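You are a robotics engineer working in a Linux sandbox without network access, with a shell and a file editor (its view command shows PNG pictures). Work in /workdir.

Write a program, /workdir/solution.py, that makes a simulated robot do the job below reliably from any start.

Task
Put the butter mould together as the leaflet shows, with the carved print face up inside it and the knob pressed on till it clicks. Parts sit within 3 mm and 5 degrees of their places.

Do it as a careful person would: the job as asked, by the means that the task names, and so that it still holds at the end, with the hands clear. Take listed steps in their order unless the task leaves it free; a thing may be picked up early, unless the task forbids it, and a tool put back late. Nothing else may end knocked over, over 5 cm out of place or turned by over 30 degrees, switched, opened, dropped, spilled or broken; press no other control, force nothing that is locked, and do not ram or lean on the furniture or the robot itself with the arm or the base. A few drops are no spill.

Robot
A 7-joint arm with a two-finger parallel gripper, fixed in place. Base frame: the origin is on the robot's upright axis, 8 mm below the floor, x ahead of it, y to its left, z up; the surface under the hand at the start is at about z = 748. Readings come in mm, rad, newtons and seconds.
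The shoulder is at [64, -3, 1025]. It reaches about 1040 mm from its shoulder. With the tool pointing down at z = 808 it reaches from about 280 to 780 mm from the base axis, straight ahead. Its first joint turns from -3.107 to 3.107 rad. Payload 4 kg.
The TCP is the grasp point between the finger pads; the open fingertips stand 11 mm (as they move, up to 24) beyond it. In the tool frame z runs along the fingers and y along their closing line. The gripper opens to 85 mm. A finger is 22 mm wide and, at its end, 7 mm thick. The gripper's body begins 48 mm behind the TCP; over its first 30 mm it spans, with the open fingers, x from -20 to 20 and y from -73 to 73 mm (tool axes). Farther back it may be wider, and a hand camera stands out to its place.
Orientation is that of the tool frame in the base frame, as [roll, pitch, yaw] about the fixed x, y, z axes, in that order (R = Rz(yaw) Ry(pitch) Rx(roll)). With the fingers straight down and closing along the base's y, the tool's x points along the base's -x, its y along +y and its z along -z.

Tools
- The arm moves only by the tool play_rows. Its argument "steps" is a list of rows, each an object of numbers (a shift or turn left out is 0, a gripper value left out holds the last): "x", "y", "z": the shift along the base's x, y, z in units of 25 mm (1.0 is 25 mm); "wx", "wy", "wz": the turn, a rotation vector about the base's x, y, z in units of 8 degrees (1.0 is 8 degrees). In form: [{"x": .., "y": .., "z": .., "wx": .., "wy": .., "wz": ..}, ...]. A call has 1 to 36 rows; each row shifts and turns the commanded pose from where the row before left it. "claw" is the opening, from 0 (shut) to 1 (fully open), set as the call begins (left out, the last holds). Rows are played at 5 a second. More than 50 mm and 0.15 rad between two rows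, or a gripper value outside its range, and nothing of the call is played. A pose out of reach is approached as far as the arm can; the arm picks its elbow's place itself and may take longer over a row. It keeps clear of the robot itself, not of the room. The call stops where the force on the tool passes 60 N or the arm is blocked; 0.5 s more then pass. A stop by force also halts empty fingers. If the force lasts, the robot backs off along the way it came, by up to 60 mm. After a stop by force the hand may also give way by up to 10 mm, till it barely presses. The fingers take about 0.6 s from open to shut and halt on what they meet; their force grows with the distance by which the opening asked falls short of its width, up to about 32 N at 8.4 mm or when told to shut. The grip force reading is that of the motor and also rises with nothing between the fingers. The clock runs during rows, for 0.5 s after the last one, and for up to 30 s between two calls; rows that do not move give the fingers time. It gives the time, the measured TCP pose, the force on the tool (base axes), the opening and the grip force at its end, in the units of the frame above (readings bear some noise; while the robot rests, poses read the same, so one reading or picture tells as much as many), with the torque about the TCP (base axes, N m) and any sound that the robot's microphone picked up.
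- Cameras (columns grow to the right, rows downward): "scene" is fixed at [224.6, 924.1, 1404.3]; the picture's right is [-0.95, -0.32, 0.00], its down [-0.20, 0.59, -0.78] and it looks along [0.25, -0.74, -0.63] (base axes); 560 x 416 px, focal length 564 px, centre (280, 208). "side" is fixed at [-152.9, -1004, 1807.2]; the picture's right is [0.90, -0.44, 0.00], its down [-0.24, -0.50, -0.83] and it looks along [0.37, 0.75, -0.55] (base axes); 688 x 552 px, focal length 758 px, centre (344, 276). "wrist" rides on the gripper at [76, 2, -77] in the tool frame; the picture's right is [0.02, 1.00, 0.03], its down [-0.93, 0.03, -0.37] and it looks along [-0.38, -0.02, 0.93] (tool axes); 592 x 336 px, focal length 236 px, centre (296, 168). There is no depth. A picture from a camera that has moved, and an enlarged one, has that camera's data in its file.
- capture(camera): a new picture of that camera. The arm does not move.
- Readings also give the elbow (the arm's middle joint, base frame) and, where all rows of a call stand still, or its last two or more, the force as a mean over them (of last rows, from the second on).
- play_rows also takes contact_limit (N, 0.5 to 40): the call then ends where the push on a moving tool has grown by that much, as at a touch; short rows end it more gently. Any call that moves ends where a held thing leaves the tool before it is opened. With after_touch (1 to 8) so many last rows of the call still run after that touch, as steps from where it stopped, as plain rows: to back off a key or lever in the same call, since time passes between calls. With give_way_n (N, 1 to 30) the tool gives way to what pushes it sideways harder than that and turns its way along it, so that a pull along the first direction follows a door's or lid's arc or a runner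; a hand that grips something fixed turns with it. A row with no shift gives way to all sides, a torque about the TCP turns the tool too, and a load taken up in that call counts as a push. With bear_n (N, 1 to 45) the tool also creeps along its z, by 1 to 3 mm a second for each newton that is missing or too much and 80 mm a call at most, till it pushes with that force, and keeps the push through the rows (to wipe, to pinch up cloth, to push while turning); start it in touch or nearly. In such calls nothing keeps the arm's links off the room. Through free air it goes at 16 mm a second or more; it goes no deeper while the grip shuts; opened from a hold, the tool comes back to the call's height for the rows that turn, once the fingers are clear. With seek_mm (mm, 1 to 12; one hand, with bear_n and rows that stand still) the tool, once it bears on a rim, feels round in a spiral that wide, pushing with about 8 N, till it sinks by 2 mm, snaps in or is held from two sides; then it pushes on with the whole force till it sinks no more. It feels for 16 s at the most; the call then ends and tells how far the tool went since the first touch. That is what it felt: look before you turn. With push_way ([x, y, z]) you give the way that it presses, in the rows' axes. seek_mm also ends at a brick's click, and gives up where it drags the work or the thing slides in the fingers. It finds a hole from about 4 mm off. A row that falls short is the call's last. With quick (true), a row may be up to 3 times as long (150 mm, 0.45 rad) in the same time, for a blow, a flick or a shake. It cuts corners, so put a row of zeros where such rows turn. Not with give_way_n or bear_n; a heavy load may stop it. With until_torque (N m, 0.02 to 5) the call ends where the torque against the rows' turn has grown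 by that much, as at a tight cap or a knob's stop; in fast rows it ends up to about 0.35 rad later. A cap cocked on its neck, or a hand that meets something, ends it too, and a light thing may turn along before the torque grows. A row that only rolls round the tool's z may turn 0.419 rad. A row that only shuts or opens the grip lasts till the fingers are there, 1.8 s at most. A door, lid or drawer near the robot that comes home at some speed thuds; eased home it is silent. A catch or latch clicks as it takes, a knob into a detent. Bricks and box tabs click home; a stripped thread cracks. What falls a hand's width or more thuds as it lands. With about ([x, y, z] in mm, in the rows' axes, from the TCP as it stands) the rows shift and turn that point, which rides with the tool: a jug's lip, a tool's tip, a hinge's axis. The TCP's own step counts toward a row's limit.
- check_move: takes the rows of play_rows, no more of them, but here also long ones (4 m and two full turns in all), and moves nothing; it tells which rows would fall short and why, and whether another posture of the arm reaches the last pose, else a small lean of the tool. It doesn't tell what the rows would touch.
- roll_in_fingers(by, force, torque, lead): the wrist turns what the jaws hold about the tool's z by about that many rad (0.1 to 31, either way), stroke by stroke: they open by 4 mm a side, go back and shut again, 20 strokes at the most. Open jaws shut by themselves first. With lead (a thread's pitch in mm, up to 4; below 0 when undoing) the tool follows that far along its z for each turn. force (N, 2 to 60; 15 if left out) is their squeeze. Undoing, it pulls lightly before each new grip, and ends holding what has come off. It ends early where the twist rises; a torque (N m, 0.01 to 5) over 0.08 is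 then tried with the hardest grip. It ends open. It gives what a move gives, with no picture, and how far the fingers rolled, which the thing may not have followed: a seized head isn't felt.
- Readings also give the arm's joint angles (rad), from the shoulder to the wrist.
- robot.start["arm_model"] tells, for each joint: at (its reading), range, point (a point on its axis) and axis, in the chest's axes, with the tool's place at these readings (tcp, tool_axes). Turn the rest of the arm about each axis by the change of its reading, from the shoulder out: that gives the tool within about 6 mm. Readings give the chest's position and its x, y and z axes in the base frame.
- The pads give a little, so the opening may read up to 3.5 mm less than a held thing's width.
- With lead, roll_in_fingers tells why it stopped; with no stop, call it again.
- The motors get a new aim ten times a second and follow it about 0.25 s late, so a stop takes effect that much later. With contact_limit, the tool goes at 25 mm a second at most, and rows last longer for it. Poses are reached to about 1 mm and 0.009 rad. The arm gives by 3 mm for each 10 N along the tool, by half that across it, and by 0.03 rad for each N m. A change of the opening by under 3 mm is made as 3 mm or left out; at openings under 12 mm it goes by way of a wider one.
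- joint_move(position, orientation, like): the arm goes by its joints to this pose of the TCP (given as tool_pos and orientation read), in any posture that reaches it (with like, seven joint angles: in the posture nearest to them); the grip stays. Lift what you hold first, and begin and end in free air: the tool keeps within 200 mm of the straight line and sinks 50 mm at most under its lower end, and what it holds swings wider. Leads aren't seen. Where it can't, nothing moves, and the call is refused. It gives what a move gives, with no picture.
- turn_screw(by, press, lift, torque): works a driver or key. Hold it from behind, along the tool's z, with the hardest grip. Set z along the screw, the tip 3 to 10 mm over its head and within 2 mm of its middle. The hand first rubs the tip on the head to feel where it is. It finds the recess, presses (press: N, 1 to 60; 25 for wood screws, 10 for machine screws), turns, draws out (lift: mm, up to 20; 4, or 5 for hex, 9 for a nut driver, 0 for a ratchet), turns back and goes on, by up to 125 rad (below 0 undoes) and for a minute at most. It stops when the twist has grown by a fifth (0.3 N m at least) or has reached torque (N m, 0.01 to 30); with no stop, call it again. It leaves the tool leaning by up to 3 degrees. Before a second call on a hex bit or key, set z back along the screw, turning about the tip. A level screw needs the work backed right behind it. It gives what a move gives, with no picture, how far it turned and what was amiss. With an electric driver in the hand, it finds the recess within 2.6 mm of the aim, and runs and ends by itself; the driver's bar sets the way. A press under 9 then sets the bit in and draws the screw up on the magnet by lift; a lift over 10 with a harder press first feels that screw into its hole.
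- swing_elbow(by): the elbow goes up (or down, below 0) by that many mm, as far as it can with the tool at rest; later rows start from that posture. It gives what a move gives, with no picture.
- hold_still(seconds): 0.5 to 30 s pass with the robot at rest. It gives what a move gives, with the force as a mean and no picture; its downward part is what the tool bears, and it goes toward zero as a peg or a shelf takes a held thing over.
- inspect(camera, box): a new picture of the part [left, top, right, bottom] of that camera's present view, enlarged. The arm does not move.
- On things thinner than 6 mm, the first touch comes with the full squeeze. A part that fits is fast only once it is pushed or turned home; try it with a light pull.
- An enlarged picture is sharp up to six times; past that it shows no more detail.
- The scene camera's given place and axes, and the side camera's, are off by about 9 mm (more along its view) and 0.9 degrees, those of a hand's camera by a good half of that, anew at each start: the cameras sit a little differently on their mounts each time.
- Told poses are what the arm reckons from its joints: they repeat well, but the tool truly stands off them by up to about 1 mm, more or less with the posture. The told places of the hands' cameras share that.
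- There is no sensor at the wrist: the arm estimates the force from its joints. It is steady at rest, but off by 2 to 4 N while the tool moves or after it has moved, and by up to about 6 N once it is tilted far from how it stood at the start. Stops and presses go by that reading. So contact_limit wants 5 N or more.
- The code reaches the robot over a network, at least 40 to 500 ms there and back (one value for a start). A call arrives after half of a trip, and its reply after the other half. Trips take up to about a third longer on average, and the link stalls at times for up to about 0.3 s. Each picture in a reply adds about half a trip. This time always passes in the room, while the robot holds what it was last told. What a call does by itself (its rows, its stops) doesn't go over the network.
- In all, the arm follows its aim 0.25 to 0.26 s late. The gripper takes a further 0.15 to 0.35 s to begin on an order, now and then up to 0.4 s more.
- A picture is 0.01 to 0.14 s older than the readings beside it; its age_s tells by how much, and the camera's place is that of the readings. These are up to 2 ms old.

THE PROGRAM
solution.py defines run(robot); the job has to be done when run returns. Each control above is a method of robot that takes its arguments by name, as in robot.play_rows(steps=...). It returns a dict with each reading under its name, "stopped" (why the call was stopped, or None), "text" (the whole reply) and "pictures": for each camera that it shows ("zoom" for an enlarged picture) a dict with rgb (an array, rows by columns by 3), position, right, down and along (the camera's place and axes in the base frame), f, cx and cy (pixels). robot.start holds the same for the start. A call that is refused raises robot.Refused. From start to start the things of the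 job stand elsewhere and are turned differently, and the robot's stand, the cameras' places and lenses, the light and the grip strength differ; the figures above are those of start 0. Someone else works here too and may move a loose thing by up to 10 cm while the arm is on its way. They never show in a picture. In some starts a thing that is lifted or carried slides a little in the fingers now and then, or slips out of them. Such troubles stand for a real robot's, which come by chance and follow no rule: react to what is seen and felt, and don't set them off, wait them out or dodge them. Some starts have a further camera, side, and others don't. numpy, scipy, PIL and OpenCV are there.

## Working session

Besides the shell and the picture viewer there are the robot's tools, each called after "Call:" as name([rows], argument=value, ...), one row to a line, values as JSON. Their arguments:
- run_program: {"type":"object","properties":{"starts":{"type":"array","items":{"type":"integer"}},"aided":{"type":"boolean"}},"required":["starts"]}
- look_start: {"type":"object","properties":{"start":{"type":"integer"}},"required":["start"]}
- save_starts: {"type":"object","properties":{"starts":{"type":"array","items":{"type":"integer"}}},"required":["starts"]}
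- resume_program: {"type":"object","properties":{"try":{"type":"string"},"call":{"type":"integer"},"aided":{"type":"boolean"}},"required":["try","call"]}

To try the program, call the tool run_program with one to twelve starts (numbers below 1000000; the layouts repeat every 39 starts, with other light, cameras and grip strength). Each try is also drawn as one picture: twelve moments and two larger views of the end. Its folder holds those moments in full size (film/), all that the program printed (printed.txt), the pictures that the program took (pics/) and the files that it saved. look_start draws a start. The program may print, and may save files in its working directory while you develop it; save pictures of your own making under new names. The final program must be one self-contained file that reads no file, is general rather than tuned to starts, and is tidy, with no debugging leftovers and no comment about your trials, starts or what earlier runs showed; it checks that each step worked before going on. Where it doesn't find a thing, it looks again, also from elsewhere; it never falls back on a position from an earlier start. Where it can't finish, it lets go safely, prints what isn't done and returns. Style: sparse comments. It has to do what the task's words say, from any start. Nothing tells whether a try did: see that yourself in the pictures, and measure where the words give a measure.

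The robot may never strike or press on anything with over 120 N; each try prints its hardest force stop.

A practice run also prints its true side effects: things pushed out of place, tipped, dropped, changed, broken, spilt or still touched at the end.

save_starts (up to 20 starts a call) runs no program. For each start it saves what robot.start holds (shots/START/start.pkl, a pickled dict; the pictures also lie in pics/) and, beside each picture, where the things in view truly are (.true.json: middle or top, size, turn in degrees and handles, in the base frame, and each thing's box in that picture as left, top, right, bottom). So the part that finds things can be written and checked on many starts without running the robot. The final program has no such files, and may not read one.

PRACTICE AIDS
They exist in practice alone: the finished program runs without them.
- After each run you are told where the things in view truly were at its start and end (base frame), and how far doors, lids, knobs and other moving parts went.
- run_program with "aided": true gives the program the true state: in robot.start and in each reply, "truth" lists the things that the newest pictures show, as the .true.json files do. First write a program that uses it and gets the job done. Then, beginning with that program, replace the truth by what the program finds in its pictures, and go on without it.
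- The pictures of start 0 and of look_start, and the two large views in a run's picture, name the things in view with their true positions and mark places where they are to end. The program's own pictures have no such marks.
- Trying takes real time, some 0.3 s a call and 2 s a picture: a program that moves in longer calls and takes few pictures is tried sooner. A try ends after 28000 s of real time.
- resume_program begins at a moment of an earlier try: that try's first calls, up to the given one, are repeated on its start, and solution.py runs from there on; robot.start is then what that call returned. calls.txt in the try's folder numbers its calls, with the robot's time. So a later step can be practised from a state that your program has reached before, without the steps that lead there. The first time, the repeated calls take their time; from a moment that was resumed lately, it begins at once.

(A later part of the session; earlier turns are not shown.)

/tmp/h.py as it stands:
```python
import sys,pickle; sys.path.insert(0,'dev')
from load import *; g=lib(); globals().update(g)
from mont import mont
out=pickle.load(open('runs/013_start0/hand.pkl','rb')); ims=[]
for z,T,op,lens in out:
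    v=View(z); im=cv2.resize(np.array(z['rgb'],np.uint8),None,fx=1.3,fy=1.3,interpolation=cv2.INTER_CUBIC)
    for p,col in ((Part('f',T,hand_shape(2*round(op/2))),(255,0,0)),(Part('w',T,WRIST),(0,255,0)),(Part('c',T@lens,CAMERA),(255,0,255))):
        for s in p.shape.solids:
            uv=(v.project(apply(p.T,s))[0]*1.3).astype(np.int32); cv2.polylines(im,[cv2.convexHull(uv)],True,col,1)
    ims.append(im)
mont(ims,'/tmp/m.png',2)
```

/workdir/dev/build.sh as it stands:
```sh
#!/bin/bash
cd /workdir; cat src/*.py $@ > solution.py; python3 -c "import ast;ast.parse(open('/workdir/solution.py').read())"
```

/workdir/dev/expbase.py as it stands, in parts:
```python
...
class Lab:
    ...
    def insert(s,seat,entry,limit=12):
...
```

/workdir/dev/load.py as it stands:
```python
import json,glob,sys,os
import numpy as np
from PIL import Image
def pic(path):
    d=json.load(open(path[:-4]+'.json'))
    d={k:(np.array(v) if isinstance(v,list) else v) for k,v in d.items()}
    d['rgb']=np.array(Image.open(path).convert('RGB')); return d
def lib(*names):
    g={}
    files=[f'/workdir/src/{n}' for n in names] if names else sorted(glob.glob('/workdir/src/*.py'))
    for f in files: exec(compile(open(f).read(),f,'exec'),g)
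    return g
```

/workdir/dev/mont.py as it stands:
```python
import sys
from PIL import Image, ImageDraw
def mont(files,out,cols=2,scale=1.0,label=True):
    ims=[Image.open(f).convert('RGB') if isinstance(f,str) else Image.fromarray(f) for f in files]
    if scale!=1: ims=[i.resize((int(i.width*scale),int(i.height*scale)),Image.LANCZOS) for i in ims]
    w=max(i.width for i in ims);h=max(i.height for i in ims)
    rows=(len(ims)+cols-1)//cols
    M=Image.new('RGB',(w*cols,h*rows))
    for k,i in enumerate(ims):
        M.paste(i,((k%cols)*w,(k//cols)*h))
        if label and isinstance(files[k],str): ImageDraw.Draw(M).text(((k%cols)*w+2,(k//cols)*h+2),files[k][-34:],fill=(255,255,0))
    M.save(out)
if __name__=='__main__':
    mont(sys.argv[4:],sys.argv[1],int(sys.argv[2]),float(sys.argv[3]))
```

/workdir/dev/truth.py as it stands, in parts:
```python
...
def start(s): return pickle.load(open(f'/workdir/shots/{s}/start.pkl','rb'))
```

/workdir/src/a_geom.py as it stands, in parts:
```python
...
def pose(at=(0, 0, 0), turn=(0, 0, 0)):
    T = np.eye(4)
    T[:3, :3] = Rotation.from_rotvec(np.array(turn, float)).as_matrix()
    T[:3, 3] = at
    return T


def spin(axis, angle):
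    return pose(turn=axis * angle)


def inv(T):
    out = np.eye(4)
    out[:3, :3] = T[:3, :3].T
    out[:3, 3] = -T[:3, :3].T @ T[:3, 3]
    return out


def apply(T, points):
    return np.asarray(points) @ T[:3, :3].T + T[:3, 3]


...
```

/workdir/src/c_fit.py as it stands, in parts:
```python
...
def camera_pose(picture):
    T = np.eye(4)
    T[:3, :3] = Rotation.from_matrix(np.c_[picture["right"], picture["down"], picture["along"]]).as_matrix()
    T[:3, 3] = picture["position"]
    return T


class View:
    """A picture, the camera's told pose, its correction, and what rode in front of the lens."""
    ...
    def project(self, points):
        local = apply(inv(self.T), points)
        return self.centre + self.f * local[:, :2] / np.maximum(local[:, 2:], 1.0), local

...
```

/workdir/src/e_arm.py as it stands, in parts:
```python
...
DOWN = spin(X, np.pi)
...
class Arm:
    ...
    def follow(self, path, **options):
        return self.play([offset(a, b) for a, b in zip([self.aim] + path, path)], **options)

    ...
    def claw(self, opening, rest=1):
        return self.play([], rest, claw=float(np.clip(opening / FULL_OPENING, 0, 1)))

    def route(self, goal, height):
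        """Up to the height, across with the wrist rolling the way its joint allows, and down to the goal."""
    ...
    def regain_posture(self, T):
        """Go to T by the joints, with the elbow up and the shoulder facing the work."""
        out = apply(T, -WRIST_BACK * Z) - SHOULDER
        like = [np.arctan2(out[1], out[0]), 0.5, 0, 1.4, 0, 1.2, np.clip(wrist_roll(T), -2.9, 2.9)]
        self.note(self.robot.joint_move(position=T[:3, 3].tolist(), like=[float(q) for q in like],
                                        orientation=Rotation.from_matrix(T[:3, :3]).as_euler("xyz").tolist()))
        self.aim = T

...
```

View /tmp/m.png

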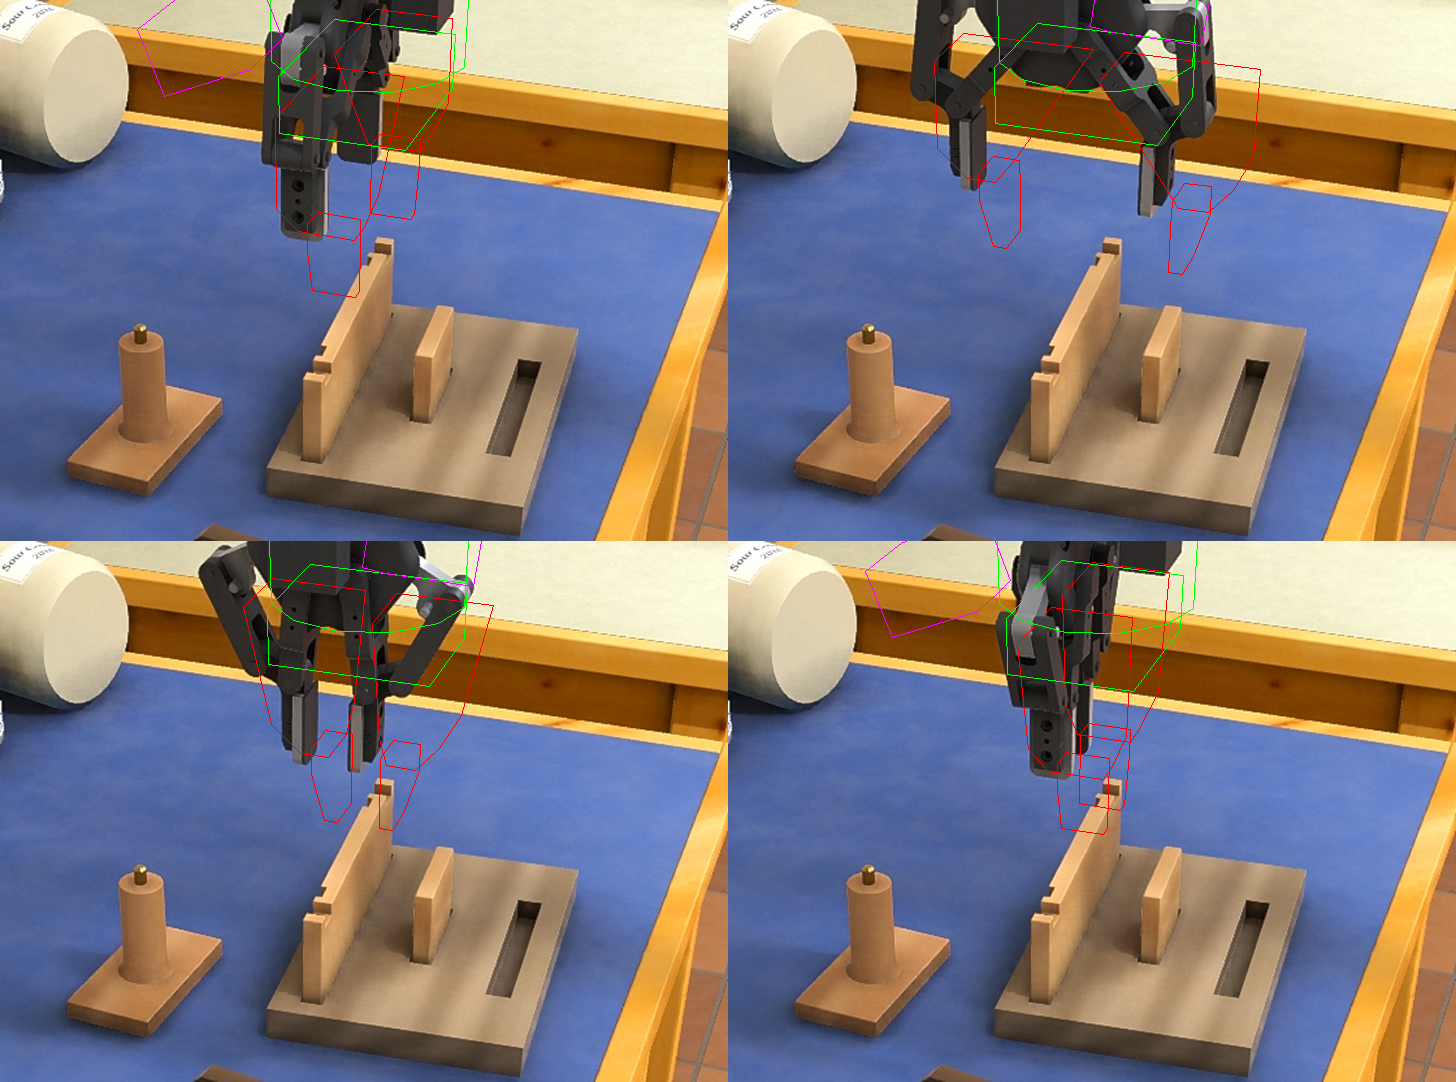

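```bash
cd /workdir && cat > /tmp/exp_hand.py <<'E'

def run(robot):
    arm=Arm(robot)
    import pickle; out=[]
    arm.regain_posture(pose((480,100,1000))@DOWN)
    for T,op in [(pose((480,200,870))@spin(Z,0.3)@DOWN,85),(pose((480,200,870))@spin(Z,0.3-np.pi/2)@DOWN,85),(pose((480,200,870))@spin(Z,0.3+np.pi/2)@DOWN,22),(pose((480,200,880))@spin(Z,0.3)@spin(X,-0.6)@DOWN,22)]:
        arm.follow(arm.route(T,870),rest=3); arm.claw(op,4)
        p=robot.start['pictures']['scene']; v=View(p); uv=v.project(apply(T,np.array([[0,0,-90.]])))[0][0]
        b=[int(uv[0]-150),max(0,int(uv[1]-111))]; b=b+[b[0]+300,b[1]+222]
        z=robot.inspect(camera='scene',box=b)['pictures']['zoom']; out.append((z,arm.T,arm.opening,arm.lens))
    pickle.dump(out,open('hand.pkl','wb'))
E
dev/build.sh /tmp/exp_hand.py; sed -i "s#runs/013_start0#runs/014_start0#; s/uv=(v.project(apply(p.T,s))\[0\]\*1.3)/uv=(v.project(apply(p.T,s))[0]*1.3-(22,43))/" /tmp/h.py
```

```text
(no output)
```

Call:
run_program(starts=[0])

```text
start 0: the program ran to its end; ended at 33 s after 13 calls; force stops 0; side effects: none; picture: runs/014_start0/film.png
truly, at the start (base frame, mm): mould base middle [458.0, 288.0, 770.0], turned 7.0 degrees; carved print middle [686.0, 369.0, 756.0], turned 127.0 degrees; side board middle [571.0, 528.0, 792.0], turned 98.0 degrees; end board middle [517.0, 520.0, 787.0], turned -84.0 degrees; dark yoke middle [390.0, 458.0, 771.0], turned 99.0 degrees; side board middle [522.0, -85.0, 792.0], turned -87.0 degrees; end board middle [467.0, -87.0, 787.0], turned 93.0 degrees; dark yoke middle [492.0, 144.0, 771.0], turned -11.0 degrees; butter plunger middle [634.0, -4.0, 791.0], turned -96.0 degrees; plunger knob middle [708.0, 152.0, 764.0], turned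 163.0 degrees; draining block middle [467.0, -87.0, 759.0], turned -87.0 degrees
truly, at the end (base frame, mm): mould base middle [458.0, 288.0, 770.0], turned 7.0 degrees; carved print middle [686.0, 369.0, 756.0], turned 127.0 degrees; side board middle [571.0, 528.0, 792.0], turned 98.0 degrees; end board middle [517.0, 520.0, 787.0], turned -84.0 degrees; dark yoke middle [390.0, 458.0, 771.0], turned 99.0 degrees; side board middle [522.0, -85.0, 792.0], turned -87.0 degrees; end board middle [467.0, -87.0, 787.0], turned 93.0 degrees; dark yoke middle [492.0, 144.0, 771.0], turned -11.0 degrees; butter plunger middle [634.0, -4.0, 791.0], turned -96.0 degrees; plunger knob middle [708.0, 152.0, 764.0], turned 163.0 degrees; draining block middle [467.0, -87.0, 759.0], turned -87.0 degrees; draining block middle [517.0, 520.0, 759.0], turned -82.0 degrees; leaflet middle [875.0, 177.0, 881.0], turned -94.0 degrees
```

```bash
cd /workdir && python3 /tmp/h.py
```

```text
(no output)
```

View /tmp/m.png

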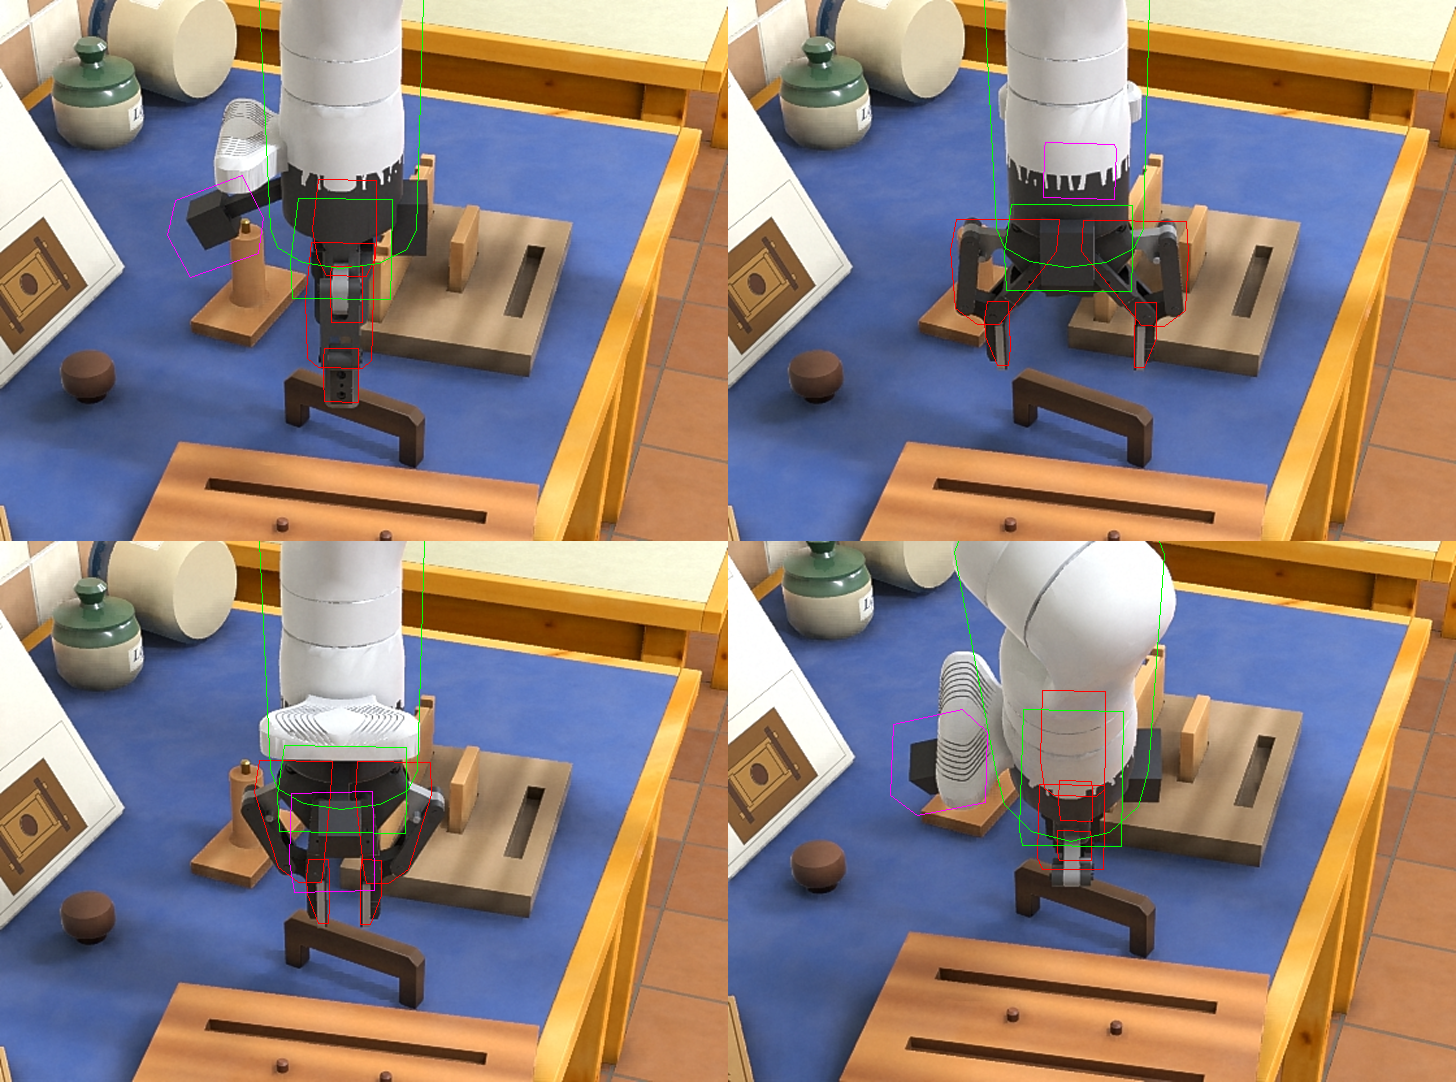

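```bash
cd /workdir && python3 - <<'E'
import sys; sys.path.insert(0,'dev')
from load import *; from truth import *; g=lib(); globals().update(g)
np.set_printoptions(precision=3,suppress=True,linewidth=200)
M=[];S=[]
for i in range(39):
    s=start(i); T=pose(s['tool_pos'],Rotation.from_euler('xyz',s['orientation']).as_rotvec()); m=inv(T)@camera_pose(s['pictures']['wrist'])
    M.append(np.r_[m[:3,3],m[:3,2]]); S.append(np.r_[s['tool_pos'],s['orientation'][2]])
M=np.array(M);S=np.array(S); print(M.min(0),M.max(0)); print(S.min(0),S.max(0))
import pickle
st,log=pickle.load(open('runs/012_start4/log.pkl','rb'))
keys={}
for n,kw,r in log:
    for k in r: keys.setdefault(k[:60],str(r[k])[:200])
for k,v in keys.items(): print(k,':',v if k not in('truth','text') else '')
print(set(r['stopped'] for n,kw,r in log))
print(st['truth'][2])
E
ls runs/012_start4/pics/*.png | sed -n 24,40p | tr '\n' ' '; python3 dev/mont.py /tmp/m.png 3 0.8 runs/012_start4/pics/{084,086,088,089,061,065}_*.png
```

```text
[ 75.851  -5.186 -80.192  -0.501  -0.072   0.865] [ 85.647   6.808 -73.45   -0.353   0.061   0.935]
[ 253.7   -254.     991.5     -3.142] [ 541.5    438.6   1102.2      3.142]
stopped : None
text : 
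time_s : 9.2
tool_pos : [479.8, 100.0, 1000.1]
orientation : [-3.141, 0.004, 0.002]
wrist_force : [0.0, -1.6, 1.0]
wrist_torque : [0.3, 0.0, 0.01]
opening : 85.2
grip_force : 0.0
joint angles : [0.127, 0.342, -0.141, 1.597, 0.049, 1.21, -0.278]
elbow : [199.9, 12.1, 1421.2]
chest position : [-0.0, 0.1, 1024.8]
chest axes : [[1.0, 0.0, 0.0], [0.0, 1.0, 0.0], [0.0, 0.0, 1.0]]
truth : 
pictures : {}
joints allow a turn about the tool's z of : [1.396, -6.109]
1.12 times; it has an f, cx and cy of its own : 
1.36 times; it has an f, cx and cy of its own : 
1.26 times; it has an f, cx and cy of its own : 
1.35 times; it has an f, cx and cy of its own : 
out of reach, approached as far as the arm can : row 1
1.13 times; it has an f, cx and cy of its own : 
2.03 times; it has an f, cx and cy of its own : 
mean force : [-1.64, -1.25, 1.68]
1.58 times; it has an f, cx and cy of its own : 
taken : 
1.99 times; it has an f, cx and cy of its own : 
1.19 times; it has an f, cx and cy of its own : 
1.21 times; it has an f, cx and cy of its own : 
stopped in row 6 : the force on the tool changed by as much as was asked; the commanded pose now lies on the row's line, as far along as the tool got
stopped in row 3 : the force on the tool changed by as much as was asked; the commanded pose now lies on the row's line, as far along as the tool got
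1.20 times; it has an f, cx and cy of its own : 
1.22 times; it has an f, cx and cy of its own : 
2.57 times; it has an f, cx and cy of its own : 
1.85 times; it has an f, cx and cy of its own : 
1.72 times; it has an f, cx and cy of its own : 
stopped in row 4 : the force on the tool changed by as much as was asked; the commanded pose now lies on the row's line, as far along as the tool got
3.58 times; it has an f, cx and cy of its own : 
3.57 times; it has an f, cx and cy of its own : 
2.23 times; it has an f, cx and cy of its own : 
1.73 times; it has an f, cx and cy of its own : 
2.11 times; it has an f, cx and cy of its own : 
2.36 times; it has an f, cx and cy of its own : 
2.22 times; it has an f, cx and cy of its own : 
1.71 times; it has an f, cx and cy of its own : 
1.95 times; it has an f, cx and cy of its own : 
4.14 times; it has an f, cx and cy of its own : 
2.64 times; it has an f, cx and cy of its own : 
1.98 times; it has an f, cx and cy of its own : 
2.20 times; it has an f, cx and cy of its own : 
4.59 times; it has an f, cx and cy of its own : 
4.03 times; it has an f, cx and cy of its own : 
3.20 times; it has an f, cx and cy of its own : 
2.99 times; it has an f, cx and cy of its own : 
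5.98 times; it has an f, cx and cy of its own : 
{None, "stopped in row 6: the force on the tool changed by as much as was asked; the commanded pose now lies on the row's line, as far along as the tool got", "stopped in row 4: the force on the tool changed by as much as was asked; the commanded pose now lies on the row's line, as far along as the tool got", "stopped in row 3: the force on the tool changed by as much as was asked; the commanded pose now lies on the row's line, as far along as the tool got"}
{'name': 'side board', 'centre': [479.0, 472.0, 785.0], 'size': [194.0, 12.0, 70.0], 'yaw': 87.0, 'tilt': 0, 'foot_top_z': [750.0, 820.0]}
runs/012_start4/pics/083_wrist.png runs/012_start4/pics/084_zoom.png runs/012_start4/pics/098_zoom.png runs/012_start4/pics/100_zoom.png runs/012_start4/pics/105_zoom.png runs/012_start4/pics/107_zoom.png runs/012_start4/pics/110_zoom.png runs/012_start4/pics/111_zoom.png runs/012_start4/pics/127_zoom.png runs/012_start4/pics/129_zoom.png runs/012_start4/pics/134_zoom.png runs/012_start4/pics/136_zoom.png runs/012_start4/pics/138_zoom.png runs/012_start4/pics/139_zoom.png runs/012_start4/pics/155_zoom.png runs/012_start4/pics/157_zoom.png runs/012_start4/pics/162_zoom.png Traceback (most recent call last):
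  File "/workdir/dev/mont.py", line 14, in <module>
    mont(sys.argv[4:],sys.argv[1],int(sys.argv[2]),float(sys.argv[3]))
    ~~~~^^^^^^^^^^^^^^^^^^^^^^^^^^^^^^^^^^^^^^^^^^^^^^^^^^^^^^^^^^^^^^
  File "/workdir/dev/mont.py", line 4, in mont
    ims=[Image.open(f).convert('RGB') if isinstance(f,str) else Image.fromarray(f) for f in files]
         ~~~~~~~~~~^^^
    fp = builtins.open(filename, "rb")
FileNotFoundError: [Errno 2] No such file or directory: 'runs/012_start4/pics/086_*.png'
```

View /tmp/m.png

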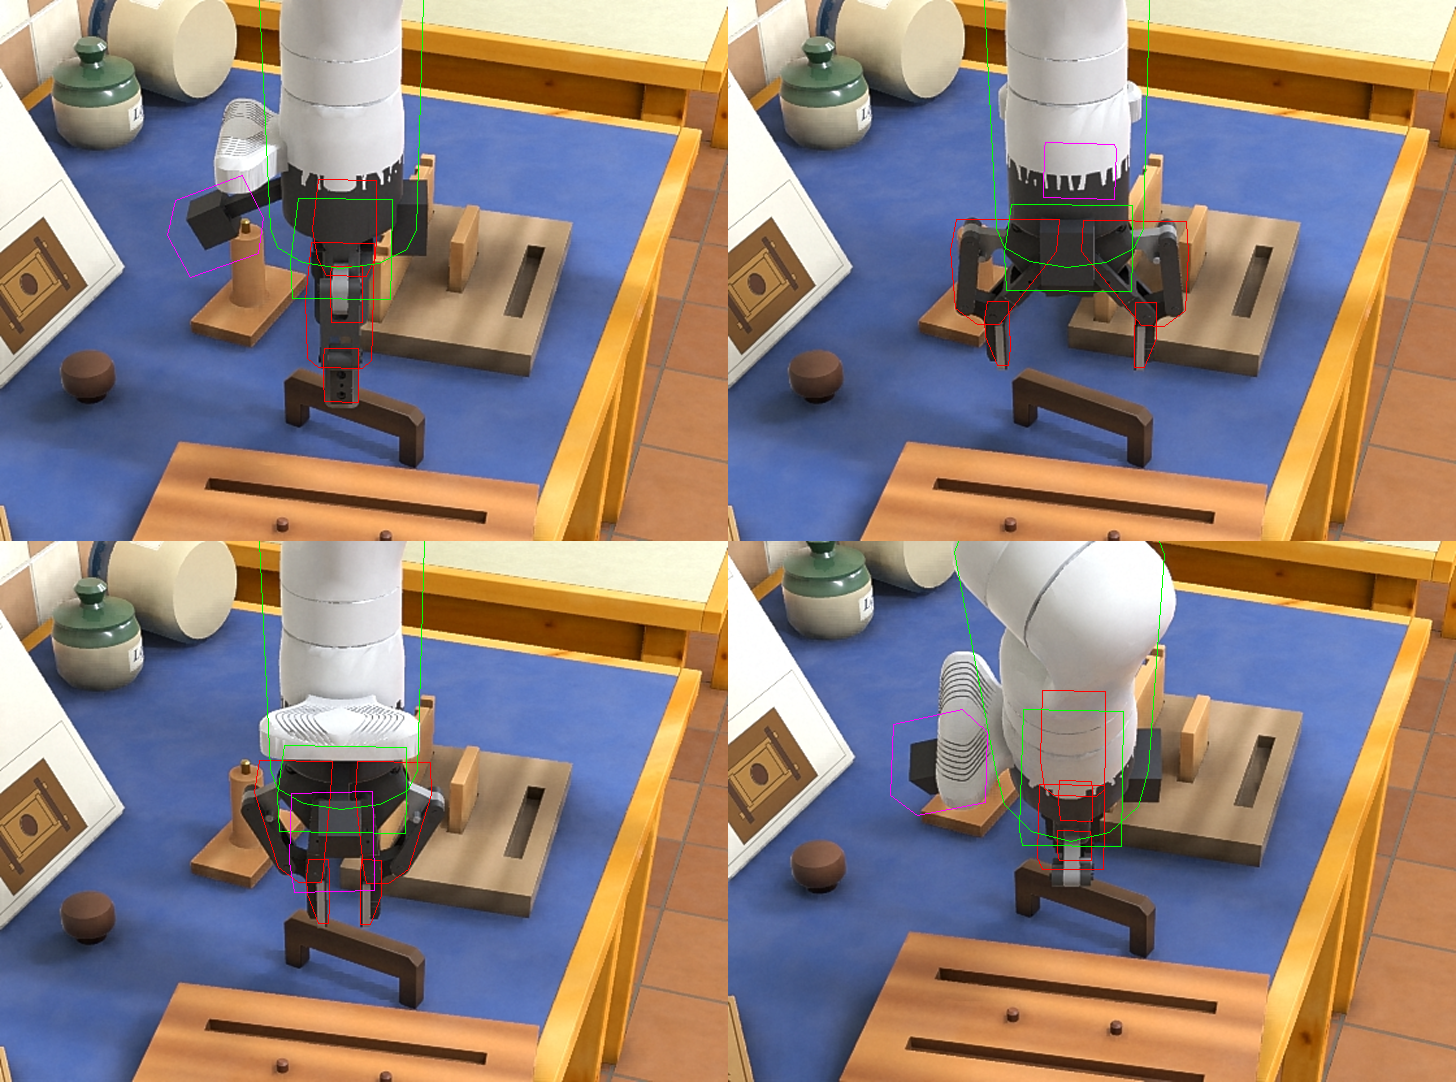

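```bash
cd /workdir && ls runs/012_start4/pics/*.png | wc -l; grep -cE "inspect|capture" runs/012_start4/calls.txt; grep -E "inspect|capture" runs/012_start4/calls.txt | cut -c1-14 | awk '{printf "%s ",$1}'; echo; ls runs/012_start4/pics/*.png | xargs -n1 basename | cut -c1-3 | tr '\n' ' '; head -5 runs/012_start4/calls.txt | cut -c1-200; df -h /workdir | tail -1; du -sh runs
```

```text
62
59
3 5 7 9 12 14 18 20 22 23 31 33 37 39 42 43 55 57 61 63 65 66 78 80 84 86 88 89 103 105 109 111 113 114 128 130 134 136 138 139 148 150 154 156 158 159 168 170 174 176 178 179 193 195 199 201 203 204 219 
000 000 000 004 007 010 012 016 019 024 026 029 030 040 042 047 050 054 055 070 073 078 080 083 084 098 100 105 107 110 111 127 129 134 136 138 139 155 157 162 164 166 167 178 180 184 186 189 190 200 202 206 208 211 212 227 229 234 236 238 239 255 1 9.2 s joint_move
2 14.0 s play_rows
3 14.3 s inspect
4 18.5 s play_rows
5 18.8 s inspect
/dev/vda        252G  1.8G   80G   3% /
124M	runs
```

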